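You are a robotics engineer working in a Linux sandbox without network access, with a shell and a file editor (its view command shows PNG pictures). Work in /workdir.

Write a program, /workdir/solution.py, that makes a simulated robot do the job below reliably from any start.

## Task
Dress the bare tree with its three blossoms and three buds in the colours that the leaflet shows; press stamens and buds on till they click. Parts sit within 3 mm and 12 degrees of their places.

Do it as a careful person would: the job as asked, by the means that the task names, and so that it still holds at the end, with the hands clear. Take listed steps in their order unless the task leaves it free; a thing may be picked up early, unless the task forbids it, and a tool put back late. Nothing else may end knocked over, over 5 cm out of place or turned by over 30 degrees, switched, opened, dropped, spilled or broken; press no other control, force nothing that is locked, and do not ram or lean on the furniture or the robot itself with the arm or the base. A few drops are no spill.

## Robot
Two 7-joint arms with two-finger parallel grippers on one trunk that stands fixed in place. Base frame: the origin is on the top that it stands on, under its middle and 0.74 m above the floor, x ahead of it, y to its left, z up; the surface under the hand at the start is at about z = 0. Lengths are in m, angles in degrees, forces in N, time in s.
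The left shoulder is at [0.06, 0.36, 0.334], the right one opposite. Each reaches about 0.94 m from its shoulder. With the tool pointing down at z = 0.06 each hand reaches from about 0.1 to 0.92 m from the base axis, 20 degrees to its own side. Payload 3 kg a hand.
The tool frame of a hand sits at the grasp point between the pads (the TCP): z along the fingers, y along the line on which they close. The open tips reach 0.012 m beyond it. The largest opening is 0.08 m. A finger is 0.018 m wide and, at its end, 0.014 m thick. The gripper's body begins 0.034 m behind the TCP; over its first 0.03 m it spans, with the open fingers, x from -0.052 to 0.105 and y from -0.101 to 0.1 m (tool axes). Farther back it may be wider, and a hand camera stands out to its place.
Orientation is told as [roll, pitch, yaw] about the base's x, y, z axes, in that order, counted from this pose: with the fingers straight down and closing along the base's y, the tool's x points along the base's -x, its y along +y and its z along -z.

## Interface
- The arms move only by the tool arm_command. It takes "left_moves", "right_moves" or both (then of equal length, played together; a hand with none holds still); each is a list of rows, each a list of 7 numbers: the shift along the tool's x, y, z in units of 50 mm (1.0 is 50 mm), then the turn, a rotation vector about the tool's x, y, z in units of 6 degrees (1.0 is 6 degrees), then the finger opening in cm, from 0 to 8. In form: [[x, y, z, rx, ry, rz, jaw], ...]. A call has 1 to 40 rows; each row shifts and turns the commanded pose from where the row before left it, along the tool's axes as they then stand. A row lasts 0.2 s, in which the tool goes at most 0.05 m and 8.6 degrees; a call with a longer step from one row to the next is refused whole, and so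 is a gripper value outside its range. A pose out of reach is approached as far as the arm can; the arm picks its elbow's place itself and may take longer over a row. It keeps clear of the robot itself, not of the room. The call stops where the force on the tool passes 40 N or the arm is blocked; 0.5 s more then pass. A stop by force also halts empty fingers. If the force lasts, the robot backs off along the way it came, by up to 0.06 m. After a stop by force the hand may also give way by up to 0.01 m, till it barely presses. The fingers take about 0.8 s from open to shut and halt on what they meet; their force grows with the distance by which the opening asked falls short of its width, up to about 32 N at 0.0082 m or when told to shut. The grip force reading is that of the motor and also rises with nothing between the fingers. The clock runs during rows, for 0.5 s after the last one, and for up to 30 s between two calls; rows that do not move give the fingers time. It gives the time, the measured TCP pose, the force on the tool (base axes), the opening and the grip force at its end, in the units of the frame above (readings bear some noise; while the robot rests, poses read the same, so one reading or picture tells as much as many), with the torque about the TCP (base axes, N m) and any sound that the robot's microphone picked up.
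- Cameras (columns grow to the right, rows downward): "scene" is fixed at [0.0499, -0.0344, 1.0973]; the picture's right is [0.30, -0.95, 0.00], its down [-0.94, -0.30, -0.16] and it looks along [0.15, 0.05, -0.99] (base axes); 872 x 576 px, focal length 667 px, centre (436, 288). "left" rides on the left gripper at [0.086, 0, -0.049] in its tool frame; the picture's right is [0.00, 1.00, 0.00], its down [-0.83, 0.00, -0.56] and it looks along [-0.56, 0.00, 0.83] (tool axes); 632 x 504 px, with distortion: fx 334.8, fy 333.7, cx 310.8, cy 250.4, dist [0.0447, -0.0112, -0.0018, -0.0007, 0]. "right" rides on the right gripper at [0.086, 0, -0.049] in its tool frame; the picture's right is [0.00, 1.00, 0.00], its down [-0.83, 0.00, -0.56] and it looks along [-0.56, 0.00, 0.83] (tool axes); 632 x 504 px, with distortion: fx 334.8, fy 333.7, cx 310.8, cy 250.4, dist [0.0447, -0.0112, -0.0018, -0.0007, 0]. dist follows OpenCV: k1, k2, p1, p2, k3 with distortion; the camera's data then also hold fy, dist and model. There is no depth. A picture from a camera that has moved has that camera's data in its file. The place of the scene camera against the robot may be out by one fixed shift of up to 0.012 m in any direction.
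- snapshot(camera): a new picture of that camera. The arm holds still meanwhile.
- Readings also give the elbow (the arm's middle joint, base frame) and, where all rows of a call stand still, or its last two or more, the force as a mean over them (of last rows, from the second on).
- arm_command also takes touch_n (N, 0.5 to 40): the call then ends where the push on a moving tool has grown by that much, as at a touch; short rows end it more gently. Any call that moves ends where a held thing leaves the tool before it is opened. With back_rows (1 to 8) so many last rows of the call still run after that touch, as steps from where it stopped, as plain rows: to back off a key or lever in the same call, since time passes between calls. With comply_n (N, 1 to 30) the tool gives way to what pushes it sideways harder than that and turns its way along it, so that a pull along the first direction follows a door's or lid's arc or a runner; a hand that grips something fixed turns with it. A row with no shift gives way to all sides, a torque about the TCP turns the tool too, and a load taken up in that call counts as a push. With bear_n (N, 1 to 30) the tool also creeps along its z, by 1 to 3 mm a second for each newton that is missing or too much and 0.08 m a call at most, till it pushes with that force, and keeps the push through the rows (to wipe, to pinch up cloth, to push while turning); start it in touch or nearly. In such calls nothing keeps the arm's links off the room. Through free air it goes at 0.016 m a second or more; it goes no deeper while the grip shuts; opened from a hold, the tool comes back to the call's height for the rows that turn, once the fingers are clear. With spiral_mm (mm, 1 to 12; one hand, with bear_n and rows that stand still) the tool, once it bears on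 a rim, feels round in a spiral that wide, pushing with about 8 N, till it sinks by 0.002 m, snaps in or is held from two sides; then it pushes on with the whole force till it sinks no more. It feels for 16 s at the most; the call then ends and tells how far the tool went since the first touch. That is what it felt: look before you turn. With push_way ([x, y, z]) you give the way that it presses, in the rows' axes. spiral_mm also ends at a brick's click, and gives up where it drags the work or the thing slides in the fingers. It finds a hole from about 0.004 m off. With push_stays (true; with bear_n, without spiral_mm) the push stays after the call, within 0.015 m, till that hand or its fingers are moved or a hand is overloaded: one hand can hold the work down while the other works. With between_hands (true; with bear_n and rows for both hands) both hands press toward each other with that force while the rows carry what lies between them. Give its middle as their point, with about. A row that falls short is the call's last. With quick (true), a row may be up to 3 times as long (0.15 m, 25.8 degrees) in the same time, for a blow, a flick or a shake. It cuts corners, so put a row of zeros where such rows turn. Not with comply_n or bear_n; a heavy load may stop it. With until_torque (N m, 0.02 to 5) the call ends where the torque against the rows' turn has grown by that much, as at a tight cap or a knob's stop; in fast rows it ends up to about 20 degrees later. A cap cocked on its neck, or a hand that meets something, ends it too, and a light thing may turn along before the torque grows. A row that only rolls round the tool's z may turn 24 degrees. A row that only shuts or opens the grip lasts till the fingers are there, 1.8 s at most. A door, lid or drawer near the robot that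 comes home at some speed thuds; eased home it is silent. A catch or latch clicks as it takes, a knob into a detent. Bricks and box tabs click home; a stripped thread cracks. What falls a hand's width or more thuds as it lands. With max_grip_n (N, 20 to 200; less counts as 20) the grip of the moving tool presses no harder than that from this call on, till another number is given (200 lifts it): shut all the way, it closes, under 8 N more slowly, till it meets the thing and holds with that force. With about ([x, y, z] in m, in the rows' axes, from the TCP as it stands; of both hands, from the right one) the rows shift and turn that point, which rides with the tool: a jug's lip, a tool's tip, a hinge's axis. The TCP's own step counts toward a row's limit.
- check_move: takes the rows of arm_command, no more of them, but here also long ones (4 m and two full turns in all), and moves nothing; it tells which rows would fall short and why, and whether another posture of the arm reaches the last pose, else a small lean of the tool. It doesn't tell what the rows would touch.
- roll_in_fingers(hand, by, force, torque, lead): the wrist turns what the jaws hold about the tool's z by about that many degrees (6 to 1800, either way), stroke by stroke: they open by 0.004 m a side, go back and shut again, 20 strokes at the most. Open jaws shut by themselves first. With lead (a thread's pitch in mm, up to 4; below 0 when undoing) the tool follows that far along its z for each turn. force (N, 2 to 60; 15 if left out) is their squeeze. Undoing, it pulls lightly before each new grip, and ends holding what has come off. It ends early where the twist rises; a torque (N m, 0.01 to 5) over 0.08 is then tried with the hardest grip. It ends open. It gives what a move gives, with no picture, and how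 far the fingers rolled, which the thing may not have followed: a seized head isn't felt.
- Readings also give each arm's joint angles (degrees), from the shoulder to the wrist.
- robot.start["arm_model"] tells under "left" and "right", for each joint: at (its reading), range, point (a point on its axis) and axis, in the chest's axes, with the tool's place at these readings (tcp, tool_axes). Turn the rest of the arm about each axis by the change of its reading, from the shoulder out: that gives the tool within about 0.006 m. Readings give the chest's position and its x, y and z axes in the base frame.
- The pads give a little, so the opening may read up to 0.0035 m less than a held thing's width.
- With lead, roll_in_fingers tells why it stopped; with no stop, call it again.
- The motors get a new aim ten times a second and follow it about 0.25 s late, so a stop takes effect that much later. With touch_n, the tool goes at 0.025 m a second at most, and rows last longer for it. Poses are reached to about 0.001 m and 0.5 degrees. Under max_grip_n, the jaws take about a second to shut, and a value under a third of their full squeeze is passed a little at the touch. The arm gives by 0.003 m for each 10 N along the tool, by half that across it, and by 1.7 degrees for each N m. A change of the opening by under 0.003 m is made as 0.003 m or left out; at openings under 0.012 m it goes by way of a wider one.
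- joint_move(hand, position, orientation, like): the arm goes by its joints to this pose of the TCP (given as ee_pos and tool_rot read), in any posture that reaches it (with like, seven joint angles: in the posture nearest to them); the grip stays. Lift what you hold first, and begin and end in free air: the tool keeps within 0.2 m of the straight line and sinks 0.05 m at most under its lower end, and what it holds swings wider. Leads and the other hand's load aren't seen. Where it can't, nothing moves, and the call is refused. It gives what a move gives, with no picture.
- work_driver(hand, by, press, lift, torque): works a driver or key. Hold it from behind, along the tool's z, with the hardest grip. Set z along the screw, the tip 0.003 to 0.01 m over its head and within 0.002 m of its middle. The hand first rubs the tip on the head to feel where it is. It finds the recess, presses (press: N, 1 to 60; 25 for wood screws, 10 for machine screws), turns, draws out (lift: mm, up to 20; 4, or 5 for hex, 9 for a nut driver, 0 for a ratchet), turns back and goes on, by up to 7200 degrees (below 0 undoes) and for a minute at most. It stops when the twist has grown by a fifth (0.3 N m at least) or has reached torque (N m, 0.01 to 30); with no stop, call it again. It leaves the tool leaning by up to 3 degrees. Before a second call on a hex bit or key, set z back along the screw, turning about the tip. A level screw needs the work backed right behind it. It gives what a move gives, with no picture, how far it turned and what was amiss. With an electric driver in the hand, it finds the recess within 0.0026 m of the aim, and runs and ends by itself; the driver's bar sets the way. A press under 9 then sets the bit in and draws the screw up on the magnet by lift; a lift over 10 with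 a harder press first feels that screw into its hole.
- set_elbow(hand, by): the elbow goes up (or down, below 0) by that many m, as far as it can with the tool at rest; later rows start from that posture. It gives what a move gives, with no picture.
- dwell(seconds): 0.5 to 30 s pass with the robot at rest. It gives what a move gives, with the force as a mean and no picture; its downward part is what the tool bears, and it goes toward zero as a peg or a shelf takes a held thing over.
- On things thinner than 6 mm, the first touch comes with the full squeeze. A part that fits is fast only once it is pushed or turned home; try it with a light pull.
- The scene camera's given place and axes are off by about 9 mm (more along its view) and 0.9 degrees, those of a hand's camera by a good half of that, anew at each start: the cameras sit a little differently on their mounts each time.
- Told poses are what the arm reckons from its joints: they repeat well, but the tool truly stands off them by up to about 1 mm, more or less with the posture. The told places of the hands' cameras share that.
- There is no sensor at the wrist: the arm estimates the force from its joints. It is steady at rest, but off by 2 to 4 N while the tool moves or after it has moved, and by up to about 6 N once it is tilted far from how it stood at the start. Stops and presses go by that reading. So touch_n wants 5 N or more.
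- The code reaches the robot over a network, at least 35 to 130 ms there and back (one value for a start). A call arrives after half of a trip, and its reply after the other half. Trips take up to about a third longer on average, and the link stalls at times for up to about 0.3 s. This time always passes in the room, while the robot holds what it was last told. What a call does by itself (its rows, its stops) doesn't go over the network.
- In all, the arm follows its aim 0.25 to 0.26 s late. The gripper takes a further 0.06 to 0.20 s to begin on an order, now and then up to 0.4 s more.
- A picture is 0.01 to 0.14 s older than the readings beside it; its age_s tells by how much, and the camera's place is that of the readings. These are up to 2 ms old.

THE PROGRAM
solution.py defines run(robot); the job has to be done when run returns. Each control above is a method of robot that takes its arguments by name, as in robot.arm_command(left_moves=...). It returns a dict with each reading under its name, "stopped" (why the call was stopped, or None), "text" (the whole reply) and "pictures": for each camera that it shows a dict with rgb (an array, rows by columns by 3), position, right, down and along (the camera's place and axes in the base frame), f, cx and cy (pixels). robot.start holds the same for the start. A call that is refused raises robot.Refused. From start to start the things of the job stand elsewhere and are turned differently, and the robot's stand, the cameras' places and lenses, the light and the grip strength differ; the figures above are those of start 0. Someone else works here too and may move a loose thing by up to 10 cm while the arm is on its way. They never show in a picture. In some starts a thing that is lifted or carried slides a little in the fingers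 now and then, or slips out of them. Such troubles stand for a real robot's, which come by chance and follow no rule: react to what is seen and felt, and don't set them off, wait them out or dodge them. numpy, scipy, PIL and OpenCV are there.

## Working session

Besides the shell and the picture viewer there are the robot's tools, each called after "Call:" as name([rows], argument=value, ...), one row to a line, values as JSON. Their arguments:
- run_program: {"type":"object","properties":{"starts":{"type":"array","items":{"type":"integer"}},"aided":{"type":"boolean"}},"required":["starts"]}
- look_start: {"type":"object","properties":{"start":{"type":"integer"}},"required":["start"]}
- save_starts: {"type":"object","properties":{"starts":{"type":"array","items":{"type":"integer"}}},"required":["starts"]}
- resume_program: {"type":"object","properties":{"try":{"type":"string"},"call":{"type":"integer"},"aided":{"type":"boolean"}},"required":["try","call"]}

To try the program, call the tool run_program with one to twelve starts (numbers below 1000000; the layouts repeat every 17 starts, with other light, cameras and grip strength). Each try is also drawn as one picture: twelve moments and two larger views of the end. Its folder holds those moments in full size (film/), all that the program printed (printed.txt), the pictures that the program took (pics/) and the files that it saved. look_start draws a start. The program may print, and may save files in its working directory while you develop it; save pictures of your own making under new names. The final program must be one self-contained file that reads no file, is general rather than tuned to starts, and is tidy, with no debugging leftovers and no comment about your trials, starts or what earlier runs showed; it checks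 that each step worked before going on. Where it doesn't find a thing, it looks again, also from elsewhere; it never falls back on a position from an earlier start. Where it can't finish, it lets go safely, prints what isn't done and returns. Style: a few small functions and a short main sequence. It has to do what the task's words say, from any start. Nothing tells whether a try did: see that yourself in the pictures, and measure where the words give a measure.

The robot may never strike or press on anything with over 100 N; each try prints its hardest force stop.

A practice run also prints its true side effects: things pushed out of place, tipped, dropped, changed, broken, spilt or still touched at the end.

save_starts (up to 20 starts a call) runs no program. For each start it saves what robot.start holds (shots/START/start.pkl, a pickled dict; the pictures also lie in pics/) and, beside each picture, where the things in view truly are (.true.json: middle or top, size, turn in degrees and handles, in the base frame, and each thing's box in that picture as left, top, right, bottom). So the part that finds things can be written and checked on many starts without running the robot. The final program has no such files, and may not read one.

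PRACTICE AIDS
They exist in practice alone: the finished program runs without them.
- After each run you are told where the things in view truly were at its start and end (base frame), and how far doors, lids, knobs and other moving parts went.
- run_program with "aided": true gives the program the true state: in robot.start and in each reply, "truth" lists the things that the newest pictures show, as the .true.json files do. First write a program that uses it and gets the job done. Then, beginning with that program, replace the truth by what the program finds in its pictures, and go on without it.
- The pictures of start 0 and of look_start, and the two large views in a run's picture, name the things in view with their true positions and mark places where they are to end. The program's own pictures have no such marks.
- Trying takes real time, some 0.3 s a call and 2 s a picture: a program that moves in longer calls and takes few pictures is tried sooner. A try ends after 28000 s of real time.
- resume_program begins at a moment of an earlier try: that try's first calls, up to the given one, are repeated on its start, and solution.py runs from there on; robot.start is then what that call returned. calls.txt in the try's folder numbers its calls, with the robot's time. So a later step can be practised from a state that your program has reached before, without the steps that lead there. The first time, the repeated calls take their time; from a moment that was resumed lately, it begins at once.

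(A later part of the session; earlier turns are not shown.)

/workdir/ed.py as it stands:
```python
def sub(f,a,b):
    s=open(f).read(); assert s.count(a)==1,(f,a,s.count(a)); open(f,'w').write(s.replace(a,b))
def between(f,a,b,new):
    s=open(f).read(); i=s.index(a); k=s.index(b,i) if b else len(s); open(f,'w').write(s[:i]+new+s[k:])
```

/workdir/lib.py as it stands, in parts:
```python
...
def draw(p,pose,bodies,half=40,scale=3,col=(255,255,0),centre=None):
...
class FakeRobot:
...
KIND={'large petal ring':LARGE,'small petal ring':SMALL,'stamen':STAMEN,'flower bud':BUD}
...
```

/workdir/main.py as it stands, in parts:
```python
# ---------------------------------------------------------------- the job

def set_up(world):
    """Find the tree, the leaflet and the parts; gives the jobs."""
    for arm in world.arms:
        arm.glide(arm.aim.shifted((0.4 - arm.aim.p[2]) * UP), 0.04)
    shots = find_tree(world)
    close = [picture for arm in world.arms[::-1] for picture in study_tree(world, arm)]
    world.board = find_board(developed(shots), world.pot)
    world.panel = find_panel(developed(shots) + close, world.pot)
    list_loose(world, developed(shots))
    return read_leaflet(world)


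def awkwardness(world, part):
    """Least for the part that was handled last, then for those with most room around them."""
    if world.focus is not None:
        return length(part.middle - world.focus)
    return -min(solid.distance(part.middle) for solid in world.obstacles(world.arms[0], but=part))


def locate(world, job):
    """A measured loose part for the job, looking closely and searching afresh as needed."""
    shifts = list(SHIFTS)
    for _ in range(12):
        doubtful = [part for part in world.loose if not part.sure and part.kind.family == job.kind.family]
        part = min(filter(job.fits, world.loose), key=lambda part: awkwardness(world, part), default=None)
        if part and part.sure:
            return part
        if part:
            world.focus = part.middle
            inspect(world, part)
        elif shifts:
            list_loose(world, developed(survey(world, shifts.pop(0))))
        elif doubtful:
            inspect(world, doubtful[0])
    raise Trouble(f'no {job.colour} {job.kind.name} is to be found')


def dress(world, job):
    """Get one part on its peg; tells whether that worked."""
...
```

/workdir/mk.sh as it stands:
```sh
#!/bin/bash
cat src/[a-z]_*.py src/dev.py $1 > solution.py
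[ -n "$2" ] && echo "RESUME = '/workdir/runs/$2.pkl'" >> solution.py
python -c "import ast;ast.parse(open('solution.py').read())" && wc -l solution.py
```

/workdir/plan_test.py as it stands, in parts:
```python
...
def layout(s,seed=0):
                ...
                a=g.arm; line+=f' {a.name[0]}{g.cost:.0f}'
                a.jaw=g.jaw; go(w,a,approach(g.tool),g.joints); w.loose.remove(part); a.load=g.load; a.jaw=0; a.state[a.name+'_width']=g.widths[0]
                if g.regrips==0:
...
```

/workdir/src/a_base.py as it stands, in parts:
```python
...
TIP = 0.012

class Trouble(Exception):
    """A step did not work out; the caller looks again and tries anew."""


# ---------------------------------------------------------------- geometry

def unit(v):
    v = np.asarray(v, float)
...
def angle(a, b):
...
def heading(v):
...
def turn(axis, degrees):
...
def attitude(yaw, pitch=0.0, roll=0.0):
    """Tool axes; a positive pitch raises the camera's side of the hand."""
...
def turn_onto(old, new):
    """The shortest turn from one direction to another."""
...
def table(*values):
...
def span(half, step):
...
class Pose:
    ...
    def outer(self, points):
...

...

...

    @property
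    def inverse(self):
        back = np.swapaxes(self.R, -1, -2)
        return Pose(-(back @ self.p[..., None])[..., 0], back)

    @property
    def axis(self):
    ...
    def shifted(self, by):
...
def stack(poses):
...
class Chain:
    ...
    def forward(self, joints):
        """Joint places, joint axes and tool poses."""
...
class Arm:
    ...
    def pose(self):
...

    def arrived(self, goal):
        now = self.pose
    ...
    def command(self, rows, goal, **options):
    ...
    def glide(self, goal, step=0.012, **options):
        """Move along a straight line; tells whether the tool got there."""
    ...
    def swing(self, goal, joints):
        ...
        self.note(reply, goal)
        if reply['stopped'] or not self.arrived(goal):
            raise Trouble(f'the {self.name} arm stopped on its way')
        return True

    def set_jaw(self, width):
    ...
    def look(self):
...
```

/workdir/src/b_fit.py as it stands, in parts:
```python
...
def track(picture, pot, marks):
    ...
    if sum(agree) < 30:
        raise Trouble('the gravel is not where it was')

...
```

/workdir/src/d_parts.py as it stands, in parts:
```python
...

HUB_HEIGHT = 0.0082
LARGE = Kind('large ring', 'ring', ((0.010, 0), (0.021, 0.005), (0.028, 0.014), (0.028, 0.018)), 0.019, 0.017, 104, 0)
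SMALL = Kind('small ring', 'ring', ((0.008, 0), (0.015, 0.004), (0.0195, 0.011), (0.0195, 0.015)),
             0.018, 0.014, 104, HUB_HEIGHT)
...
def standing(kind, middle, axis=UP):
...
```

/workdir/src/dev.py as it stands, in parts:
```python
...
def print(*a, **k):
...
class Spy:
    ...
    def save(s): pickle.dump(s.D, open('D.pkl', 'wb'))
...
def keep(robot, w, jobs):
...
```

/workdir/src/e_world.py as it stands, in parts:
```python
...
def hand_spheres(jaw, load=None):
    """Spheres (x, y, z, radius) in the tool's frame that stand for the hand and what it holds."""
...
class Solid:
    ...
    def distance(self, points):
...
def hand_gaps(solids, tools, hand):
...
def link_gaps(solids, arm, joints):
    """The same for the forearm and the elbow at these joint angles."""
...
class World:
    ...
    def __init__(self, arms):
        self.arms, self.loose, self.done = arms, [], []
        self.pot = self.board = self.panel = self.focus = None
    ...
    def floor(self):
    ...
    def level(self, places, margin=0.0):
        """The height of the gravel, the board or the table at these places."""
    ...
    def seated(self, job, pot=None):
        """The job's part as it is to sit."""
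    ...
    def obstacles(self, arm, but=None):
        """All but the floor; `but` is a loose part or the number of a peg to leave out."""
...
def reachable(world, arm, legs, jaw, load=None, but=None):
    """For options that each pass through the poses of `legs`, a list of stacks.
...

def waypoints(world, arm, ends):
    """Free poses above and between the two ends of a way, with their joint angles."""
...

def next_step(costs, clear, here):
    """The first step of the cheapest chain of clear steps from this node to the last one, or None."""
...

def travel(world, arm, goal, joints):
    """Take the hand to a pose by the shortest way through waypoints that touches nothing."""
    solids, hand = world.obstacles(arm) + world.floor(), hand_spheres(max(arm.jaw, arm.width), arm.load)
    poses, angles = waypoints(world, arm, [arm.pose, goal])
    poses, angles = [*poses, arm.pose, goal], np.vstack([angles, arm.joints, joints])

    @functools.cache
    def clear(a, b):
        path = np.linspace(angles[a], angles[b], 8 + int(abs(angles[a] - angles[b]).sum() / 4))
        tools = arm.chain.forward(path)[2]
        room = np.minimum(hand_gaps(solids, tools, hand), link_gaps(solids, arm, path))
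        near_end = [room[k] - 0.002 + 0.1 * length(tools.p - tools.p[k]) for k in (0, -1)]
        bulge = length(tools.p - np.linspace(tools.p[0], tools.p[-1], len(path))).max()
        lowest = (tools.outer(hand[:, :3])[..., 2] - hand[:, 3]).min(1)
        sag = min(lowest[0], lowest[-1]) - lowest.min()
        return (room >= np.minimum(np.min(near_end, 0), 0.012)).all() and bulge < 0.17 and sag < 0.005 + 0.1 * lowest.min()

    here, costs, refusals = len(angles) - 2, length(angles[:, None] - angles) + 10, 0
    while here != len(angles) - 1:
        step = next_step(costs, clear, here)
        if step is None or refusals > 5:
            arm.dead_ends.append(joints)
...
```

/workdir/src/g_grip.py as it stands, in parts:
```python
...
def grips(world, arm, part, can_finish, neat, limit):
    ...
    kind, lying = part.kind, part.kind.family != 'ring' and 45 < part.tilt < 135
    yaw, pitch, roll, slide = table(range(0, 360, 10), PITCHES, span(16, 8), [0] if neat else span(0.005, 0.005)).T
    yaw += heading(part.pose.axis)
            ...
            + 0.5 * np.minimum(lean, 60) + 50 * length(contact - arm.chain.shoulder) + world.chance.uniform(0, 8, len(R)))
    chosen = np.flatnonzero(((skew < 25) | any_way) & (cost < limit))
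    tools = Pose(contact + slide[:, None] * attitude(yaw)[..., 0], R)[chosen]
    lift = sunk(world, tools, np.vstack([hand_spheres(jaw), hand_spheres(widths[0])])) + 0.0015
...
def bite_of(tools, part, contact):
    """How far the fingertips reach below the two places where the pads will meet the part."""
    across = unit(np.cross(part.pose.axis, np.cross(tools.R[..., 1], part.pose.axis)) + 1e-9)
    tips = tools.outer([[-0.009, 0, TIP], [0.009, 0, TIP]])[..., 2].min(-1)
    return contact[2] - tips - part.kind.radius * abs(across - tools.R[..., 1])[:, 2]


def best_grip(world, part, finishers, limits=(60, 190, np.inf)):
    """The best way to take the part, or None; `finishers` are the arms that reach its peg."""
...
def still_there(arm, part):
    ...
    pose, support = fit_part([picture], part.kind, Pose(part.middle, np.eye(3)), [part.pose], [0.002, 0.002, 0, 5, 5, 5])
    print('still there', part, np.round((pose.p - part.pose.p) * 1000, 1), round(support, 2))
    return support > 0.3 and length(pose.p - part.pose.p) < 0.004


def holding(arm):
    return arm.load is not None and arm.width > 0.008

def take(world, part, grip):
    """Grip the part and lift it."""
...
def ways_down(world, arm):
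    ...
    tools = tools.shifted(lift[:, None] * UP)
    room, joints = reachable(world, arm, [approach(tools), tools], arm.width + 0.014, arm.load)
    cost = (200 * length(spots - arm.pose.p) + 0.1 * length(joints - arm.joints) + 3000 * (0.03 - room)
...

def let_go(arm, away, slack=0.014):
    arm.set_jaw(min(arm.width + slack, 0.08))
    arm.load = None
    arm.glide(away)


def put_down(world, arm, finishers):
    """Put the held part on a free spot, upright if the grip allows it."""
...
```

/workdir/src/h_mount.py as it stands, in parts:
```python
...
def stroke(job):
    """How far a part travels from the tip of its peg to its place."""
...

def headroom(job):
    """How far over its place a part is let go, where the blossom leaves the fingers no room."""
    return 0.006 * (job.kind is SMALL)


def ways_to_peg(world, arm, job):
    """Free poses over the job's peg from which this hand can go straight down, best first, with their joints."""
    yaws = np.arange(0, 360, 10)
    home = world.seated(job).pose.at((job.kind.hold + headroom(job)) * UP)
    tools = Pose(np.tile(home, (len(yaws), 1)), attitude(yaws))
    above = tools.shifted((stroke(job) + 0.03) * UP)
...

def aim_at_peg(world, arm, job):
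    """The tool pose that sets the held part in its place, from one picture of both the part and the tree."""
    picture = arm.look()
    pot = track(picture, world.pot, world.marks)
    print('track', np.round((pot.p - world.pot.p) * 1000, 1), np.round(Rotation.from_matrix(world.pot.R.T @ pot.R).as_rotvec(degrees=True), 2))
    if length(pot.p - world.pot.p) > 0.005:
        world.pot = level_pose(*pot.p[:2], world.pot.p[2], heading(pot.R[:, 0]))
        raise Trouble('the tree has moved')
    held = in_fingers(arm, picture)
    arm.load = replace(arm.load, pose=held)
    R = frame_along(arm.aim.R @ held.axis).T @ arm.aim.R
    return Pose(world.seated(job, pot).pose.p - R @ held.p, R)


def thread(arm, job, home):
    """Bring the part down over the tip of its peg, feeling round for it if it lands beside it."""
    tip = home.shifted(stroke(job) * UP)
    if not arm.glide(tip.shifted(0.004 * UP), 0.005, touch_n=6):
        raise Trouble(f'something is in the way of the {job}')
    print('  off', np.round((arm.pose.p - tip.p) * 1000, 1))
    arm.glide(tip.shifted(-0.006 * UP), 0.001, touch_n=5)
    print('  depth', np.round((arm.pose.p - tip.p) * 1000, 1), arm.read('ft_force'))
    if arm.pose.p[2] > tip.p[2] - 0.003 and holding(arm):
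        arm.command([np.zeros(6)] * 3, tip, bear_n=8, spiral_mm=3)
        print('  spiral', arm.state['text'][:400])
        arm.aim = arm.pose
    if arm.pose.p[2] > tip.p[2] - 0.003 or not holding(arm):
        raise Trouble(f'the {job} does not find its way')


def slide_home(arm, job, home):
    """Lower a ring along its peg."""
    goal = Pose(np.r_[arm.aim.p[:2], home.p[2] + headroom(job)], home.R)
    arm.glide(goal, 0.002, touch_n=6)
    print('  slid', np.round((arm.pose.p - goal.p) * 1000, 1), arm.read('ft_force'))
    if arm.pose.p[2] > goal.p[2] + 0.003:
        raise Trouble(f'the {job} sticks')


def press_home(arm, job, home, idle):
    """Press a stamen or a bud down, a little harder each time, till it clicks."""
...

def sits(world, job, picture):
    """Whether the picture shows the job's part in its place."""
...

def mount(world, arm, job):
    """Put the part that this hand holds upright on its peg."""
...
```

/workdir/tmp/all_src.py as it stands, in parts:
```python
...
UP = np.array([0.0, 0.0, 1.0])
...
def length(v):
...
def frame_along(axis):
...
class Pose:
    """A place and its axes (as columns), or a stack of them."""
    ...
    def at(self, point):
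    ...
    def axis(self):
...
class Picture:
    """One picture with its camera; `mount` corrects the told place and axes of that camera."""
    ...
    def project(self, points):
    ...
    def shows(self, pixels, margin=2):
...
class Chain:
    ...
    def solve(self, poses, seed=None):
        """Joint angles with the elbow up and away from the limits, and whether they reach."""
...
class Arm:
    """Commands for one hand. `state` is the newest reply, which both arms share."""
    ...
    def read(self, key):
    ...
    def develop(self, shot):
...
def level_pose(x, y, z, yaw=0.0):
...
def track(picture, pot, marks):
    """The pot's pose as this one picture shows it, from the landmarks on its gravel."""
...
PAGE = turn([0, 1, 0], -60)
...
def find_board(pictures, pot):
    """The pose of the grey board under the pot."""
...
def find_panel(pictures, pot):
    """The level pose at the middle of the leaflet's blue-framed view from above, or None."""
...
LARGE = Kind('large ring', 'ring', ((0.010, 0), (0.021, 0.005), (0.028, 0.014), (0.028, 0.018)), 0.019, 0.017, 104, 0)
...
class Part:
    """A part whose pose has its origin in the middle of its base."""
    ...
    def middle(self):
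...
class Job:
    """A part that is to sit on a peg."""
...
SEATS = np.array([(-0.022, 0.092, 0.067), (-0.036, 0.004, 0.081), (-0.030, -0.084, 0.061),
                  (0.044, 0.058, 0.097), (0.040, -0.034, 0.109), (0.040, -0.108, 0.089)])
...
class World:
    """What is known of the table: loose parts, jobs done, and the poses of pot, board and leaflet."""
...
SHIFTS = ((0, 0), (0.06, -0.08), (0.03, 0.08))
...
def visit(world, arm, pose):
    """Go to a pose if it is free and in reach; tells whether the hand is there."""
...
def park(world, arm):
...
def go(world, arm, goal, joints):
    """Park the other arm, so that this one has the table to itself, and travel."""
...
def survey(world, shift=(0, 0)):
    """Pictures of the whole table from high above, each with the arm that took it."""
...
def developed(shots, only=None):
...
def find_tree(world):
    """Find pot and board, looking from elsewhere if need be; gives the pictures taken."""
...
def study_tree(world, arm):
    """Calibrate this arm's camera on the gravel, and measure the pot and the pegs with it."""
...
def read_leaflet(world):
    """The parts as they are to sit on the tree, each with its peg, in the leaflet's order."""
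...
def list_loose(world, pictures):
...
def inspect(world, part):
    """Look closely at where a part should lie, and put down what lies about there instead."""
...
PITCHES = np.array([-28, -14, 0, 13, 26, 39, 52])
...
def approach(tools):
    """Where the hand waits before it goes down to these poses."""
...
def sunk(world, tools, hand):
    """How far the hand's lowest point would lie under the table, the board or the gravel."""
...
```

```bash
cd /workdir && cat > t.py <<'E'
from lib import *
D=pickle.load(open('runs/019_start3/D.pkl','rb'))
d=[d for d in D if d['n']==141][0]
for t in d['truth']: print(t)
print(d['state']['right_ee_pos'],d['state']['right_tool_rot'])
cv2.imwrite('tmp/a.png',d['pic']['rgb'][...,::-1])
E
OMP_NUM_THREADS=1 python t.py | cut -c1-330
```

```text
{'name': 'large petal ring', 'centre': [0.298, 0.112, 0.122], 'size': [0.056, 0.056, 0.018], 'yaw': -166.0, 'tilt': 0, 'foot_top_z': [0.113, 0.131]}
{'name': 'small petal ring', 'centre': [0.266, 0.275, 0.017], 'size': [0.039, 0.039, 0.015], 'yaw': 60.0, 'tilt': 0, 'foot_top_z': [0.009, 0.024]}
{'name': 'large petal ring', 'centre': [0.284, 0.024, 0.136], 'size': [0.056, 0.056, 0.018], 'yaw': 55.0, 'tilt': 0, 'foot_top_z': [0.127, 0.145]}
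{'name': 'small petal ring', 'centre': [0.582, 0.317, 0.008], 'size': [0.039, 0.039, 0.015], 'yaw': 87.0, 'tilt': 0, 'foot_top_z': [0.0, 0.015]}
{'name': 'large petal ring', 'centre': [0.289, -0.063, 0.171], 'size': [0.056, 0.056, 0.018], 'yaw': 125.0, 'tilt': 0, 'foot_top_z': [0.161, 0.18]}
{'name': 'small petal ring', 'centre': [0.395, 0.267, 0.017], 'size': [0.039, 0.039, 0.015], 'yaw': -54.0, 'tilt': 0, 'foot_top_z': [0.009, 0.024]}
{'name': 'stamen', 'centre': [0.341, -0.352, 0.016], 'size': [0.014, 0.014, 0.022], 'yaw': 91.0, 'tilt': 90, 'foot_top_z': [0.007, 0.024]}
{'name': 'flower bud', 'centre': [0.372, -0.328, 0.019], 'size': [0.021, 0.021, 0.031], 'yaw': 98.0, 'tilt': 90, 'foot_top_z': [0.006, 0.032]}
{'name': 'stamen', 'centre': [0.182, -0.229, 0.011], 'size': [0.014, 0.014, 0.022], 'yaw': 180.0, 'tilt': 180, 'foot_top_z': [0.0, 0.022]}
{'name': 'flower bud', 'centre': [0.306, -0.201, 0.019], 'size': [0.021, 0.021, 0.031], 'yaw': 158.0, 'tilt': 90, 'foot_top_z': [0.006, 0.032]}
{'name': 'stamen', 'centre': [0.43, 0.099, 0.016], 'size': [0.014, 0.014, 0.022], 'yaw': -110.0, 'tilt': 90, 'foot_top_z': [0.007, 0.024]}
{'name': 'flower bud', 'centre': [0.472, -0.238, 0.019], 'size': [0.021, 0.021, 0.031], 'yaw': -135.0, 'tilt': 90, 'foot_top_z': [0.006, 0.032]}
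{'name': 'bare tree', 'centre': [0.322, 0.02, 0.087], 'size': [0.26, 0.134, 0.155], 'yaw': -90.0, 'tilt': 0, 'foot_top_z': [0.009, 0.164]}
{'name': 'grey project board', 'centre': [0.35, 0.02, 0.005], 'size': [0.76, 0.3, 0.009], 'yaw': -90.0, 'tilt': 0, 'foot_top_z': [0.0, 0.009]}
{'name': 'blossom tree leaflet', 'centre': [0.63, 0.02, 0.133], 'size': [0.42, 0.193, 0.265], 'yaw': -90.0, 'tilt': 0, 'foot_top_z': [0.0, 0.265]}
[0.2891, -0.0633, 0.1807] [0.2, -0.1, 30.0]
```

View /workdir/tmp/a.png

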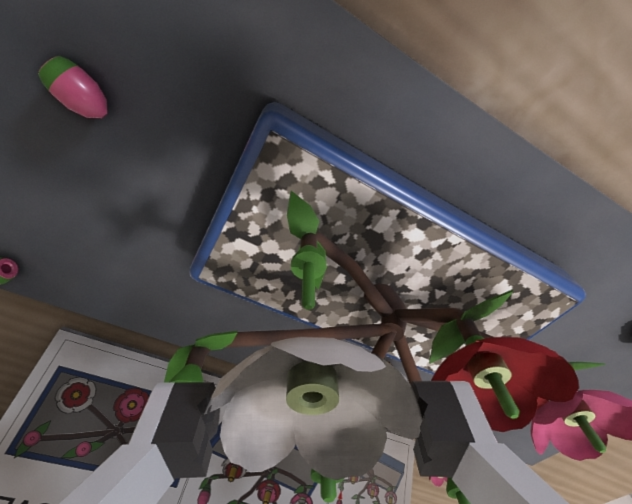

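```bash
cd /workdir && cat >> lib.py <<'E'
def _dev():
    g=dict(globals()); exec(open('src/dev.py').read(),g); return g['restore']
restore=_dev()
def run_world(folder,n):
    s=int(folder.split('start')[-1]); r=FakeRobot(s); st=dict(r.start); w=World([Arm(r,k,st) for k in('left','right')])
    ks=sorted(int(f[:-4]) for f in os.listdir(folder+'/world')); k=max([k for k in ks if k<=n] or ks[:1])
    w.jobs=restore(w,f'{folder}/world/{k}.pkl'); return w
def shots_of(folder): return {d['n']:d for d in pickle.load(open(folder+'/D.pkl','rb'))}
def marked(folder,word):
    """(snapshot, line) for the log lines that begin with the word"""
    D=shots_of(folder); import re; n=0
    for l in open(folder+'/log.txt'):
        m=re.match(r'   \[(\d+)\]',l)
        if m: n=int(m[1])
        elif l.startswith(word) and n+1 in D: yield D[n+1],l.strip()
def at_shot(folder,d):
    w=run_world(folder,d['n']); arm=w.arms[d['h']=='right']; arm.state.update(d['state']); return w,arm,arm.develop(d['pic'])
E
cat > aim_test.py <<'E'
from lib import *
import sys
np.set_printoptions(precision=1)
res={}
for folder in sorted(glob.glob(sys.argv[1])):
    for d,l in marked(folder,'track'):
        w,arm,p=at_shot(folder,d); job=[j for j in w.jobs if str(j)==d['tag']][0]; k=job.kind; tool=arm.pose
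        pot=track(p,w.pot,w.marks)
        load=Pose(np.array([0,0,k.hold]),frame_along(-UP))
        arm.load=Part(k,job.colour,load)
        import io,contextlib
        with contextlib.redirect_stdout(io.StringIO()):
            try: held=in_fingers(arm,p)
            except Trouble: continue
        T=[t for t in d['truth'] if KIND.get(t['name']) is k]; t=min(T,key=lambda t:length(tool.p-t['centre']))
        tree=[t for t in d['truth'] if 'tree' in t['name'] and 'leaf' not in t['name']][0]
        base=np.array(t['centre'])-[0,0,k.height/2]
        seat=np.array(tree['centre'])+SEATS[job.peg]+[-0.002,0,-0.041]
        e1=tool.R.T@((tool@held).p-base)*1000; e2=tool.R.T@(pot.at(w.seats[job.peg])-seat)*1000; e3=(w.pot.at(w.seats[job.peg])-seat)*1000
        res.setdefault(k.name,[]).append(np.r_[e1,e2,e1-e2,held.p*1000,np.degrees(held.axis[:2]),e3])
        if len(sys.argv)>2: print(folder[5:],d['n'],d['h'][0],k.name,e1,e2,e1-e2)
for k,v in res.items():
    v=np.array(v); print(k,len(v)); 
    for nm,a,b in(('part',0,3),('seat',3,6),('rel',6,9),('held',9,14),('seat0 world',14,17)): print('   ',nm,v[:,a:b].mean(0),v[:,a:b].std(0))
E
OMP_NUM_THREADS=1 python aim_test.py 'runs/019*'
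```

```text
large ring 10
    part [-0.2  0.  -0.2] [0.9 0.4 0.5]
    seat [ 0.3 -0.1  0.4] [0.3 0.2 1.1]
    rel [-0.5  0.1 -0.6] [1.  0.5 0.9]
    held [-0.6  0.1 19.   0.2 -0.1] [0.5 0.3 0.7 0.5 0.1]
    seat0 world [-0.2  0.2 -0.9] [0.2 0.4 0.3]
small ring 9
    part [-0.5 -0.   0.2] [0.5 0.4 0.6]
    seat [ 0.1 -0.2  0.9] [0.2 0.4 0.4]
    rel [-0.6  0.2 -0.7] [0.5 0.3 0.4]
    held [-0.4 -0.1 18.2  0.1  0.1] [0.6 0.2 0.6 0.2 0.1]
    seat0 world [-0.2  0.2 -0.8] [0.2 0.4 0.3]
stamen 7
    part [-0.3 -0.2 -0. ] [0.9 0.3 0.9]
    seat [0.1 0.  0.4] [0.5 0.4 1. ]
    rel [-0.4 -0.3 -0.4] [0.7 0.5 0.5]
    held [-0.3 -0.  21.2  0.6 -0.5] [0.5 0.4 1.  0.6 1.1]
    seat0 world [-0.1  0.1 -0.9] [0.2 0.4 0.3]
bud 7
    part [-0.6  0.2  0.4] [0.7 0.5 0.6]
    seat [ 0.1 -0.2  0.1] [0.8 0.5 0.8]
    rel [-0.7  0.4  0.2] [0.9 0.2 0.4]
    held [-0.8  0.1 18.6  0.2 -0.2] [1.  0.4 0.6 1.2 0.4]
    seat0 world [ 0.1  0.1 -0.7] [0.4 0.4 0.6]
```

```bash
cd /workdir && for s in 1 2 3; do grep -E '^(track|in fingers|  off|  depth|  slid|  spiral|RESULT)|spiral|felt|sank' runs/019_start$s/log.txt | awk '/^track/{t=$0} /^  off/{o=$0} /^  depth/{d=$0; n=split($0,a,/[][]/); split(a[2],b," "); if (b[3]>-4.8) print substr(t,1,24),o,d} '; done; grep -B1 -A16 '  spiral t: 272' runs/019_start3/log.txt | cut -c1-260 | grep -v '^left\|^right'
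```

```text
track [ 0.3 -0.2  1. ] [   off [0.1 0.6 3.9]   depth [-0.1  0.4 -2.4] [ 1.8  0.9 -0.1]
track [ 0.3 -0.1  0.8] [   off [ 0.3 -0.1  3.8]   depth [ 0.2  0.3 -2.1] [-0.9  0.1 -0.2]
track [ 0.4 -0.1 -0.4] [   off [-0.6  0.2  4.3]   depth [-0.3  0.2 -1.5] [ 0.6 -0.9 -2.5]
track [-0.3 -0.2  0.1] [   off [-0.2 -0.5  3.8]   depth [ 0.7 -0.2 -3.5] [ 1.9  1.2 -2.1]
track [ 0.8  0.2 -0.1] [   off [ 0.2 -0.1  4.1]   depth [ 0.6 -0.3 -2.9] [1.5 0.6 1.5]
track [ 0.9  0.3 -1.1] [   off [-0.8  0.4  3.8]   depth [-0.3 -0.2 -1.4] [ 2.4  0.8 -1.1]
track [-0.5 -0.8  2.3] [   off [0.4 0.3 3.9]   depth [ 0.8  0.5 -3. ] [-1.   1.   2.8]
track [-0.6 -0.7  2.7] [   off [0.3 0.8 3.9]   depth [ 0.9  0.8 -2.3] [-0.8 -0.3  2.7]
track [-0.7  0.7 -0.4] [   off [-0.1 -0.3  3.7]   depth [-0.6  0.3 -2.7] [ 0.2 -2.  -0.9]
track [-0.4  0.5  2.3] [   off [-0.2 -0.   3.8]   depth [-0.5 -0.1 -2.6] [-0.9  0.4  3.4]
track [ 0.1 -0.9  2.6] [   off [-0.3 -0.1  4. ]   depth [ 0.2  0.5 -2. ] [-0.5 -0.4  4.5]
   [175] t=272.0 arm_c right [0.29, -0.0636, 0.1259] [0.0, 0.2, 30.0] F[-1.3, -1.1, 5.2] w=0.0549  stopped in row 3 (right hand): it sank and bears again, or is held from two sides; the com 
  spiral t: 272.0
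   [176] t=272.8 arm_c right [0.2899, -0.0636, 0.1259] [0.0, 0.2, 30.0] F[-0.9, -0.4, 2.9] w=0.0549   
  slid [-0.1  0.  -0.4] [-0.9 -0.4  2.9]
   [177] t=273.8 arm_c right [0.2899, -0.0636, 0.1259] [0.0, 0.2, 30.0] F[-0.7, -0.5, 2.7] w=0.067   
   [178] t=275.4 arm_c right [0.2897, -0.0643, 0.1811] [0.0, 0.2, 30.0] F[-1.1, 1.9, 0.6] w=0.067   
sits white large ring on peg 3 [0.5 0.3 0.5] 0.6 0.84
```

```bash
cd /workdir && cp -r src tmp/src_019 && python - <<'E'
from ed import *
sub('src/d_parts.py','HUB_HEIGHT = 0.0082','HUB_HEIGHT = 0.009')
sub('src/a_base.py','''class Trouble(Exception):
    """A step did not work out; the caller looks again and tries anew."""
''','''class Trouble(Exception):
    """A step did not work out; the caller looks again and tries anew."""


class Upset(Trouble):
    """The tree or something else that stands in the way is not where it was."""
''')
sub('src/a_base.py','''        if reply['stopped'] or not self.arrived(goal):
            raise Trouble(f'the {self.name} arm stopped on its way')
''','''        if self.load and not self.holding:
            raise Trouble(f'the {self.load} has slipped out of the fingers')
        if reply['stopped'] or not self.arrived(goal):
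            raise Upset(f'the {self.name} arm stopped on its way')
''')
sub('src/a_base.py','''    def arrived(''','''    @property
    def holding(self):
        return self.load is not None and self.width > 0.008

    def arrived(''')
sub('src/b_fit.py',"raise Trouble('the gravel is not where it was')","raise Upset('the gravel is not where it was')")
between('src/e_world.py','def waypoints(','def next_step(','''def waypoints(world, arm, ends, margin):
    """Free poses above and about the two ends of a way, with their joints; the finer the margin, the more."""
    poses = [Pose(np.array([x, y * arm.side, 0.42]), attitude(0)) for x, y in ((0.42, 0.4), (0.45, 0.1))]
    for end, height in itertools.product(ends, (0.12, 0.18, 0.25, 0.33, 0.42)):
        out = (end.p - arm.chain.shoulder) * [1, 1, 0]
        place = end.p * [1, 1, 0] + unit(out) * max(0.34 - length(out), 0) + height * UP
        poses += [Pose(place, R) for R in (end.R, turn_onto(end.axis, -UP) @ end.R) if height > end.p[2] - 0.02]
        for *shift, lean in world.chance.uniform([-1, -1, 0, 0], [1, 1, 2, 1], (round(0.05 / margin), 4)):
            poses.append(Pose(end.p + 0.3 * height * np.array(shift), turn(unit(world.chance.normal(size=3)), 20 * lean) @ end.R))
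    room, joints = reachable(world, arm, [stack(poses)], max(arm.jaw, arm.width), arm.load)
    return stack(poses)[room > margin], joints[room > margin]


def passable(arm, solids, start, end, margin):
    """Whether the joints can go straight from one posture to another.

    The arm keeps the margin from all things, except near an end that is closer to them. The
    hand neither strays nor sags, and does not swing what it holds far round.
    """
    path = np.linspace(start, end, 8 + int(abs(end - start).sum() / 4))
    tools, hand = arm.chain.forward(path)[2], hand_spheres(max(arm.jaw, arm.width), arm.load)
    stray = length(tools.p - np.linspace(tools.p[0], tools.p[-1], len(path))).max()
    lowest = (tools.outer(hand[:, :3])[..., 2] - hand[:, 3]).min(1)
    swing = angle(tools.R[:, None, 2], tools.R[[0, -1], 2]).min(1).max()
    if stray > 0.17 or 1.1 * lowest.min() < lowest[[0, -1]].min() - 0.005 or (arm.load and swing > 45):
        return False
    room = np.minimum(hand_gaps(solids, tools, hand), link_gaps(solids, arm, path))
    near_end = [room[k] - 0.002 + 0.1 * length(tools.p - tools.p[k]) for k in (0, -1)]
    return (room >= np.minimum(np.min(near_end, 0), margin)).all()


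''')
between('src/e_world.py','def travel(',None,'''def travel(world, arm, goal, joints):
    """Take the hand to a pose by the shortest way through waypoints that touches nothing."""
    solids = world.obstacles(arm) + world.floor()
    for margin in (0.012, 0.006, 0.002):
        poses, angles = waypoints(world, arm, [arm.pose, goal], margin)
        poses, angles = [*poses, arm.pose, goal], np.vstack([angles, arm.joints, joints])
        clear = functools.cache(lambda a, b: passable(arm, solids, angles[a], angles[b], margin))
        here, costs, refusals = len(angles) - 2, length(angles[:, None] - angles) + 10, 0
        while refusals < 2 and (step := next_step(costs, clear, here)) is not None:
            if arm.swing(poses[step], angles[step]):
                here = step
            else:
                long, refusals = costs[here] > 0.6 * costs[here, step], refusals + 1
                costs[here, long] = costs[long, here] = np.inf
        if here == len(angles) - 1:
            return
    arm.dead_ends.append(joints)
    raise Trouble(f'the {arm.name} arm finds no free way')


''')
g='src/g_grip.py'
between(g,'def holding(','def take(','')
s=open(g).read().replace('holding(arm)','arm.holding'); open(g,'w').write(s)
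sub(g,'''    print('still there', part, np.round((pose.p - part.pose.p) * 1000, 1), round(support, 2))
    return support > 0.3 and length(pose.p - part.pose.p) < 0.004''','''    shift = replace(part, pose=pose).middle - part.middle
    print('still there', part, np.round(shift * 1000, 1), round(support, 2))
    return support > 0.3 and length(shift) < 0.005''')
sub(g,"[0] if neat else span(0.005, 0.005)).T","[0] if neat else span(0.012, 0.004)).T")
sub(g,"""    chosen = np.flatnonzero(((skew < 25) | any_way) & (cost < limit))
""","""    on_pads = abs(slide) < 0.005 + 0.008 * lying * np.cos(np.radians(skew))
    chosen = np.flatnonzero(((skew < 25) | any_way) & on_pads & (cost < limit))
""")
sub(g,'''def let_go(arm, away, slack=0.014):
    arm.set_jaw(min(arm.width + slack, 0.08))
    arm.load = None
    arm.glide(away)
''','''def let_go(arm, away):
    arm.load = None
    arm.set_jaw(arm.width + 0.012)
    arm.glide(away)
''')
sub(g,"arm.width + 0.014, arm.load)","arm.width + 0.012, arm.load)")
open(g,'a').write('''def empty_hands(world, finishers):
    """Put down what a hand holds, and note what it has lost as lying somewhere under it."""
    for arm in world.arms:
        if arm.holding:
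            put_down(world, arm, finishers)
        elif arm.load:
            world.focus = np.r_[arm.pose.p[:2], world.level(arm.pose.p) + 0.009]
            world.loose.append(replace(arm.load, pose=standing(arm.load.kind, world.focus), sure=False))
            arm.load = None


''')
h='src/h_mount.py'
between(h,'def headroom(','def ways_to_peg','''def headroom(job):
    """How far over its place a part's threading ends; under a small ring the blossom leaves the fingers no room."""
    return 0.006 if job.kind is SMALL else 0.002


''')
sub(h,"""    home = world.seated(job).pose.at((job.kind.hold + headroom(job)) * UP)
""","""    home = world.seated(job).pose.at((job.kind.hold + headroom(job) - 0.002) * UP)
""")
between(h,'def aim_at_peg(','def sits(','''def aim_at_peg(world, arm, job):
    """The tool pose that sets the held part in its place, from one picture of both the part and the tree."""
    picture = arm.look()
    pot = track(picture, world.pot, world.marks)
    print('track', np.round((pot.p - world.pot.p) * 1000, 1), np.round(Rotation.from_matrix(world.pot.R.T @ pot.R).as_rotvec(degrees=True), 2))
    if length(pot.p - world.pot.p) > 0.006 or angle(pot.R[:, 0], world.pot.R[:, 0]) > 3:
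        raise Upset('the tree has moved')
    held = in_fingers(arm, picture)
    arm.load = replace(arm.load, pose=held)
    R = frame_along(arm.aim.R @ held.axis).T @ arm.aim.R
    return Pose(world.seated(job, pot).pose.p - R @ held.p, R)


def thread(arm, job, home):
    """Bring the part down over its peg, feeling round for the peg if it lands on its tip."""
    goal = home.shifted(headroom(job) * UP)
    if not arm.glide(home.shifted((stroke(job) + 0.004) * UP), 0.005, touch_n=6):
        raise Trouble(f'something is in the way of the {job}')
    arm.glide(goal, 0.0012, touch_n=5)
    print('  depth', np.round((arm.pose.p - goal.p) * 1000, 1), arm.read('ft_force'))
    if arm.pose.p[2] > goal.p[2] + 0.002 and arm.holding:
        arm.command([np.zeros(6)] * 3, goal, bear_n=8, spiral_mm=3)
        print('  spiral', np.round((arm.pose.p - goal.p) * 1000, 1), arm.state['stopped'])
        arm.aim = arm.pose
    if arm.pose.p[2] > goal.p[2] + 0.003 or not arm.holding:
        raise Trouble(f'the {job} does not find its way')


def press_home(arm, job, level, idle):
    """Press a stamen or a bud down, a little harder each time, till it clicks with the tool at about this level."""
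    while not arm.clicked:
        goal = arm.aim.shifted(-0.0015 * UP)
        if arm.push - idle > 30 or arm.pose.p[2] < level - 0.005:
            raise Trouble(f'the {job} does not click')
        arm.glide(goal)
        print('  press', np.round((arm.pose.p[2] - level) * 1000, 1), arm.read('ft_force'), arm.clicked)
        if arm.state['stopped']:
            raise Trouble(f'pressing the {job} was cut short')
        arm.aim = goal
    arm.glide(Pose(np.r_[arm.aim.p[:2], arm.pose.p[2]], arm.aim.R))


''')
between(h,'def mount(',None,'''def withdraw(arm, level):
    """Rise to this level, and leave the held part behind if it resists a light pull."""
    clear = Pose(np.r_[arm.aim.p[:2], level], arm.aim.R)
    arm.glide(Pose(np.r_[arm.aim.p[:2], arm.pose.p[2]], arm.aim.R))
    if not arm.glide(clear, 0.002, touch_n=6):
        load = arm.load
        let_go(arm, clear)
        arm.load = load


def press_with_fingertips(world, arm, job):
    """Press home a stamen or a bud that has come to stand loose on its peg."""
    start, idle = arm.aim, arm.push
    top = Pose(world.seated(job).pose.at((job.kind.height + TIP) * UP), start.R)
    arm.set_jaw(0)
    try:
        arm.glide(top.shifted(0.003 * UP), 0.002, touch_n=5)
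        press_home(arm, job, top.p[2], idle)
    finally:
        arm.glide(start)


def mount(world, arm, job):
    """Put the part that this hand holds upright on its peg, and see that it sits there."""
    ways = ways_to_peg(world, arm, job)
    if not ways:
        raise Trouble(f'the {arm.name} arm does not get to peg {job.peg + 1}')
    go(world, arm, *ways[0])
    home, level, idle, arm.clicked = aim_at_peg(world, arm, job), arm.aim.p[2], arm.push, False
    try:
        thread(arm, job, home)
        if job.kind.family != 'ring':
            press_home(arm, job, home.p[2], idle)
        let_go(arm, Pose(np.r_[arm.aim.p[:2], level], arm.aim.R))
    except Trouble:
        withdraw(arm, level)
        if arm.holding:
            raise
    if not sits(world, job, arm.look()) and not arm.clicked:
        raise Trouble(f'the {job} is not in its place')
    arm.load = None
    if job.kind.family != 'ring' and not arm.clicked:
        press_with_fingertips(world, arm, job)


''')
E
grep -n "holding" src/*.py main.py
```

```text
src/a_base.py:268:    def holding(self):
src/a_base.py:305:        if self.load and not self.holding:
src/g_grip.py:114:    if not arm.glide(above) or not arm.holding:
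src/g_grip.py:181:    if not arm.holding or arm.pose.p[2] > tool.p[2] + 0.012:
src/g_grip.py:193:        if arm.holding:
src/h_mount.py:56:    if arm.pose.p[2] > goal.p[2] + 0.002 and arm.holding:
src/h_mount.py:60:    if arm.pose.p[2] > goal.p[2] + 0.003 or not arm.holding:
src/h_mount.py:122:        if arm.holding:
main.py:49:            for arm in filter(holding, world.arms):
```

```bash
cd /workdir && python - <<'E'
from ed import *
sub('src/a_base.py',"return self.load is not None and self.width > 0.008","return self.load is not None and self.jaw == 0 and self.width > 0.008")
between('src/g_grip.py','def empty_hands(',None,'''def note_losses(world):
    """What a hand has lost is taken to lie somewhere under it."""
    for arm in world.arms:
        if arm.load and not arm.holding:
            world.focus = np.r_[arm.pose.p[:2], world.level(arm.pose.p) + 0.009]
            world.loose.append(replace(arm.load, pose=standing(arm.load.kind, world.focus), sure=False))
            arm.load = None


''')
sub('src/h_mount.py','''    if not arm.glide(clear, 0.002, touch_n=6):
        load = arm.load
        let_go(arm, clear)
        arm.load = load
''','''    if not arm.glide(clear, 0.002, touch_n=6):
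        let_go(arm, clear)
''')
open('main.py','w').write('''# ---------------------------------------------------------------- the job

ATTEMPTS = 14


def rise(world):
    """Both hands go straight up, clear of everything on the table."""
    for arm in world.arms:
        if arm.pose.p[2] < 0.25:
            arm.glide(Pose(np.r_[arm.pose.p[:2], 0.27], arm.pose.R), 0.01, touch_n=10)


def set_up(world):
    """Find the tree, the leaflet and the parts; gives the jobs."""
    for arm in world.arms:
        arm.glide(arm.aim.shifted(max(0.4 - arm.aim.p[2], 0) * UP), 0.04)
    shots = find_tree(world)
    close = [picture for arm in world.arms[::-1] for picture in study_tree(world, arm)]
    world.board = find_board(developed(shots), world.pot)
    world.panel = find_panel(developed(shots) + close, world.pot)
    list_loose(world, developed(shots))
    return read_leaflet(world)


def take_stock(world):
    """Find everything afresh after an upset."""
    rise(world)
    shots = find_tree(world)
    for arm in world.arms:
        if visit(world, arm, Pose(world.pot.p + 0.2 * UP, attitude(heading(world.pot.p - arm.chain.shoulder) / 2))):
            pot = track(arm.look(), world.pot, world.marks)
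            world.pot = level_pose(*pot.p, heading(pot.R[:, 0]))
            break
    world.panel = find_panel(developed(shots), world.pot) or world.panel
    list_loose(world, developed(shots))


def awkwardness(world, part):
    """Least for the part that was handled last; before that, for the one with most room around it."""
    if world.focus is not None:
        return length(part.middle - world.focus)
    return -min(solid.distance(part.middle) for solid in world.obstacles(world.arms[0], but=part))


def locate(world, job):
    """A measured loose part for the job, looking closely and searching afresh as needed."""
    shifts = list(SHIFTS)
    for _ in range(12):
        doubtful = [part for part in world.loose if not part.sure and part.kind.family == job.kind.family]
        part = min(filter(job.fits, world.loose), key=lambda part: awkwardness(world, part), default=None)
        if part and part.sure:
            return part
        if part:
            world.focus = part.middle
            inspect(world, part)
        elif shifts:
            list_loose(world, developed(survey(world, shifts.pop(0))))
        elif doubtful:
            inspect(world, doubtful[0])
    raise Trouble(f'no {job.colour} {job.kind.name} is to be found')


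def advance(world, job):
    """Take the job's part once, and put it on its peg or else where it is better to take."""
    finishers = [arm for arm in world.arms if ways_to_peg(world, arm, job)]
    for arm in world.arms:
        if arm.holding:
            put_down(world, arm, finishers)
    part = locate(world, job)
    grip = best_grip(world, part, finishers)
    if not grip:
        part.sure = False
        raise Trouble(f'no hand can take the {part}')
    print('GRIP', part, part.pose.p, part.pose.axis, grip.arm.name, 'regrips', grip.regrips, 'cost', round(grip.cost))
    take(world, part, grip)
    if grip.regrips == 0:
        mount(world, grip.arm, job)
        world.done.append(job)


def dress(world, job):
    """Work at one job till it is done or the attempts are used up."""
    world.focus = None
    for arm in world.arms:
        arm.dead_ends.clear()
    for _ in range(ATTEMPTS):
        try:
            note_losses(world)
            if world.upset:
                take_stock(world)
                world.upset = False
            advance(world, job)
        except Trouble as trouble:
            print(f'TROUBLE {trouble}')
            world.upset |= isinstance(trouble, Upset)
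        if job in world.done:
            return


def clear_hands(world):
    """Put down what is still held and take both hands away."""
    for arm, _ in itertools.product(world.arms, range(3)):
        try:
            note_losses(world)
            if arm.holding:
                put_down(world, arm, world.arms)
            park(world, arm)
        except Trouble as trouble:
            print(f'TROUBLE {trouble}')
            rise(world)


def run(robot):
    robot = Spy(robot)
    state = dict(robot.start)
    world = World([Arm(robot, name, state) for name in ('left', 'right')])
    try:
        jobs = restore(world) or set_up(world)
        print([str(p) for p in world.loose])
        for k, job in 2 * list(enumerate(jobs)):
            if job not in world.done and all(under in world.done for under in jobs[:k] if under.peg == job.peg):
                robot.tag = str(job)
                keep(robot, world, jobs)
                print('JOB', job)
                dress(world, job)
                print('RESULT', job, job in world.done)
        clear_hands(world)
        print('NOT DONE', [str(job) for job in jobs if job not in world.done])
    finally:
        robot.save()
''')
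sub('src/e_world.py',"self.arms, self.loose, self.done = arms, [], []","self.arms, self.loose, self.done, self.upset = arms, [], [], False")
sub('plan_test.py',"a.jaw=0; a.state","a.jaw=0; a.state")
E
bash mk.sh main.py; cat > t.py <<'E'
from plan_test import *
for s,xy in((0,(0.123,-0.262)),(0,(0.525,-0.151)),(7,(0.133,-0.146)),(7,(0.17,-0.144))):
    r,w=layout(s,0); part=min(w.loose,key=lambda p:length(p.middle[:2]-xy))
    w.loose=[p for p in w.loose if p.kind.family!='ring']; w.done=[Job(p,k,'x') for k in(LARGE,SMALL) for p in range(3)]
    base=part.pose.axis; out=[]
    for way in range(0,180,22):
        part.pose=standing(part.kind,part.middle,turn(UP,way)@base); t0=time.time()
        g=best_grip(w,part,w.arms); out.append('NONE' if not g else f'{g.arm.name[0]}{g.cost:.0f}')
    print(s,part.middle,base,out,round(time.time()-t0))
E
OMP_NUM_THREADS=1 python t.py
```

```text
1692 solution.py
0 [ 0.123 -0.262  0.007] [ 0.1908 -0.9816  0.    ] ['r487', 'l508', 'r609', 'NONE', 'r616', 'r584', 'l375', 'l396', 'r452'] 5
0 [ 0.525 -0.151  0.007] [ 0.0349 -0.9994  0.    ] ['NONE', 'NONE', 'NONE', 'r660', 'r477', 'r656', 'NONE', 'NONE', 'NONE'] 5
7 [ 0.133 -0.146  0.007] [0.891 0.454 0.   ] ['l365', 'l392', 'l400', 'l404', 'l409', 'l375', 'l327', 'l294', 'l311'] 7
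7 [ 0.17  -0.144  0.016] [-0.4384  0.8988  0.    ] ['l480', 'l440', 'l393', 'l459', 'l473', 'l472', 'l454', 'l470', 'l482'] 6
```

```bash
cd /workdir && cat > t.py <<'E'
from plan_test import *
r,w=layout(0,0); part=min(w.loose,key=lambda p:length(p.middle[:2]-(0.525,-0.151)))
w.loose=[p for p in w.loose if p.kind.family!='ring']; w.done=[Job(p,k,'x') for k in(LARGE,SMALL) for p in range(3)]
page=w.panel@Pose(np.zeros(3),PAGE); print(w.panel.p,'foot x',w.panel.p[0]-0.059/np.tan(np.radians(60)))
arm=w.arms[1]
for yaw,pitch in itertools.product((0,180),PITCHES):
    t=stack([Pose(part.middle-[0.004,0,0],attitude(yaw,pitch))]); hand=hand_spheres(0.034)
    t=t.shifted((sunk(w,t,hand)+0.0015)*UP); obs=w.obstacles(arm,part)
    H=np.array([min(hand_gaps([o],t,hand)[0],hand_gaps([o],approach(t),hand)[0]) for o in obs]); q,ok=arm.chain.solve(t)
    print(yaw,pitch,t.p[0],round(H.min()*1000,1),obs[H.argmin()].pose.p,ok,q.round(),link_gaps(obs,arm,q),bite_of(t,part,part.middle))
D=shots_of('runs/008_start17')
best=min(D.values(),key=lambda d:length(np.array(d['pic']['position'])-part.middle)+ (not Picture(d['pic']).shows(Picture(d['pic']).project(part.middle),40)))
p=Picture(best['pic']); cv2.imwrite('tmp/a.png',draw(p,part.pose,[],60,4))
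E
OMP_NUM_THREADS=1 python t.py
```

```text
[ 0.5655 -0.2549  0.059 ] foot x 0.5314749307040177
0 -28 [ 0.521  -0.151   0.0232] 0.4 [ 0.32 -0.13  0.02] [ True] [[ 59.  38. -29. 145.  -0. -21.  39.]] [-0.0438] [-0.0014]
0 -14 [ 0.521  -0.151   0.0152] 0.1 [ 0.69   -0.1289  0.0766] [ True] [[ 39.  31. -13. 140.  -7.  -3.  35.]] [-0.0252] [0.0056]
0 0 [ 0.521  -0.151   0.0135] -6.0 [ 0.69   -0.1289  0.0766] [ True] [[ 24.  30.  -0. 133.   0.  16.  24.]] [0.0232] [0.0055]
0 13 [ 0.521  -0.151   0.0151] -6.0 [ 0.69   -0.1289  0.0766] [ True] [[ 21.  32.   2. 125.   7.  35.  17.]] [0.03] [0.0056]
0 26 [ 0.521  -0.151   0.0161] -28.2 [ 0.69   -0.1289  0.0766] [ True] [[ 19.  37.   3. 115.  10.  53.  14.]] [0.03] [0.0057]
0 39 [ 0.521  -0.151   0.0163] -52.0 [ 0.69   -0.1289  0.0766] [ True] [[ 17.  44.   3. 103.  11.  71.  13.]] [0.0116] [0.0057]
0 52 [ 0.521  -0.151   0.0158] -52.0 [ 0.69   -0.1289  0.0766] [ True] [[16. 52.  3. 90. 12. 88. 13.]] [-0.039] [0.0057]
180 -28 [ 0.521  -0.151   0.0161] -32.5 [ 0.69   -0.1289  0.0766] [ True] [[  19.   38.    3.  113.   10.   56. -166.]] [0.03] [0.0057]
180 -14 [ 0.521  -0.151   0.0152] -18.0 [ 0.69   -0.1289  0.0766] [ True] [[  21.   32.    2.  124.    7.   36. -163.]] [0.03] [0.0056]
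180 0 [ 0.521  -0.151   0.0135] -18.0 [ 0.69   -0.1289  0.0766] [ True] [[  24.   30.   -0.  133.   -0.   16. -156.]] [0.0231] [0.0055]
180 13 [ 0.521  -0.151   0.0151] -18.0 [ 0.69   -0.1289  0.0766] [ True] [[  37.   31.  -12.  140.   -7.   -2. -145.]] [-0.022] [0.0056]
180 26 [ 0.521  -0.151   0.0161] -9.3 [ 0.69   -0.1289  0.0766] [ True] [[  56.   38.  -26.  144.   -1.  -20. -142.]] [-0.0441] [0.0057]
180 39 [ 0.521  -0.151   0.0163] -27.3 [ 0.36  -0.164  0.138] [False] [[  70.   49.  -36.  145.    5.  -30. -134.]] [-0.0503] [0.0057]
180 52 [ 0.521  -0.151   0.0213] -52.0 [ 0.36  -0.164  0.138] [False] [[  92.   71.  -51.  147.    4.  -30. -106.]] [-0.054] [0.0001]
```

View /workdir/tmp/a.png

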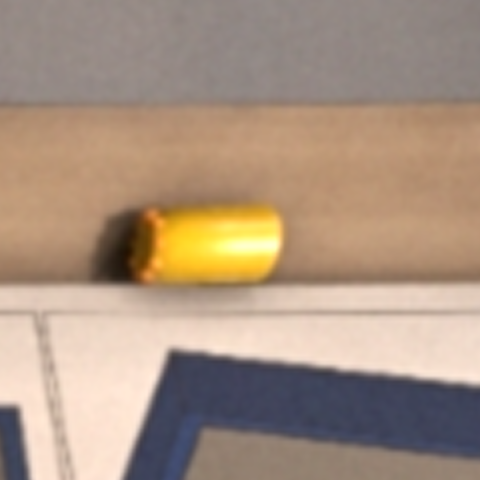

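```bash
cd /workdir && python - <<'E'
from ed import *
g='src/g_grip.py'
sub(g,"""    yaw, pitch, roll, slide = table(range(0, 360, 10), PITCHES, span(16, 8), [0] if neat else span(0.012, 0.004)).T
""","""    options = table(range(0, 360, 10), PITCHES, span(16, 8), [0] if neat else span(0.012, 0.004))
    yaw, pitch, roll, slide = (options + (not neat) * world.chance.uniform(-1, 1, options.shape) * [5, 7, 4, 0.002]).T
""")
sub(g,"""    on_pads = abs(slide) < 0.005 + 0.008 * lying * np.cos(np.radians(skew))
""","""    overhang = np.where(skew < 20, 0.008, (skew > 70) * (abs(pitch) < 20) * (kind.profile[-1][0] - 0.002))
    on_pads = abs(slide) < 0.005 + lying * overhang
""")
sub(g,"""    across = unit(np.cross(part.pose.axis, np.cross(tools.R[..., 1], part.pose.axis)) + 1e-9)
    tips = tools.outer([[-0.009, 0, TIP], [0.009, 0, TIP]])[..., 2].min(-1)
    return contact[2] - tips - part.kind.radius * abs(across - tools.R[..., 1])[:, 2]
""","""    closing = tools.R[..., 1]
    slip = np.multiply.outer(closing @ part.pose.axis, part.pose.axis)
    tips = tools.outer([[-0.009, 0, TIP], [0.009, 0, TIP]])[..., 2].min(-1)
    return contact[2] - tips - part.kind.radius * abs(slip[:, 2])
""")
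E
cat > t.py <<'E'
from plan_test import *
for s,xy in((0,(0.123,-0.262)),(0,(0.525,-0.151)),(7,(0.133,-0.146)),(7,(0.17,-0.144))):
    r,w=layout(s,0); part=min(w.loose,key=lambda p:length(p.middle[:2]-xy))
    w.loose=[p for p in w.loose if p.kind.family!='ring']; w.done=[Job(p,k,'x') for k in(LARGE,SMALL) for p in range(3)]
    base=part.pose.axis; out=[]
    for way in [0,0,0,-10,10,*range(22,180,22)]:
        part.pose=standing(part.kind,part.middle,turn(UP,way)@base); t0=time.time()
        g=best_grip(w,part,w.arms); out.append('NONE' if not g else f'{g.arm.name[0]}{g.cost:.0f}')
    print(s,part.middle,base,out,round(time.time()-t0))
E
OMP_NUM_THREADS=1 python t.py; bash mk.sh main.py
```

```text
0 [ 0.123 -0.262  0.007] [ 0.1908 -0.9816  0.    ] ['r516', 'r645', 'r641', 'r413', 'NONE', 'NONE', 'NONE', 'NONE', 'NONE', 'l543', 'r486', 'r398', 'r581'] 3
0 [ 0.525 -0.151  0.007] [ 0.0349 -0.9994  0.    ] ['l555', 'l725', 'l498', 'l615', 'l476', 'NONE', 'l597', 'r671', 'r487', 'r675', 'r733', 'r575', 'r458'] 3
7 [ 0.133 -0.146  0.007] [0.891 0.454 0.   ] ['l404', 'l399', 'l388', 'l374', 'l426', 'l398', 'l377', 'l374', 'l360', 'l377', 'l325', 'l300', 'l308'] 5
7 [ 0.17  -0.144  0.016] [-0.4384  0.8988  0.    ] ['l572', 'NONE', 'l677', 'l490', 'l590', 'l501', 'l390', 'l613', 'l546', 'l532', 'l721', 'l602', 'NONE'] 4
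1695 solution.py
```

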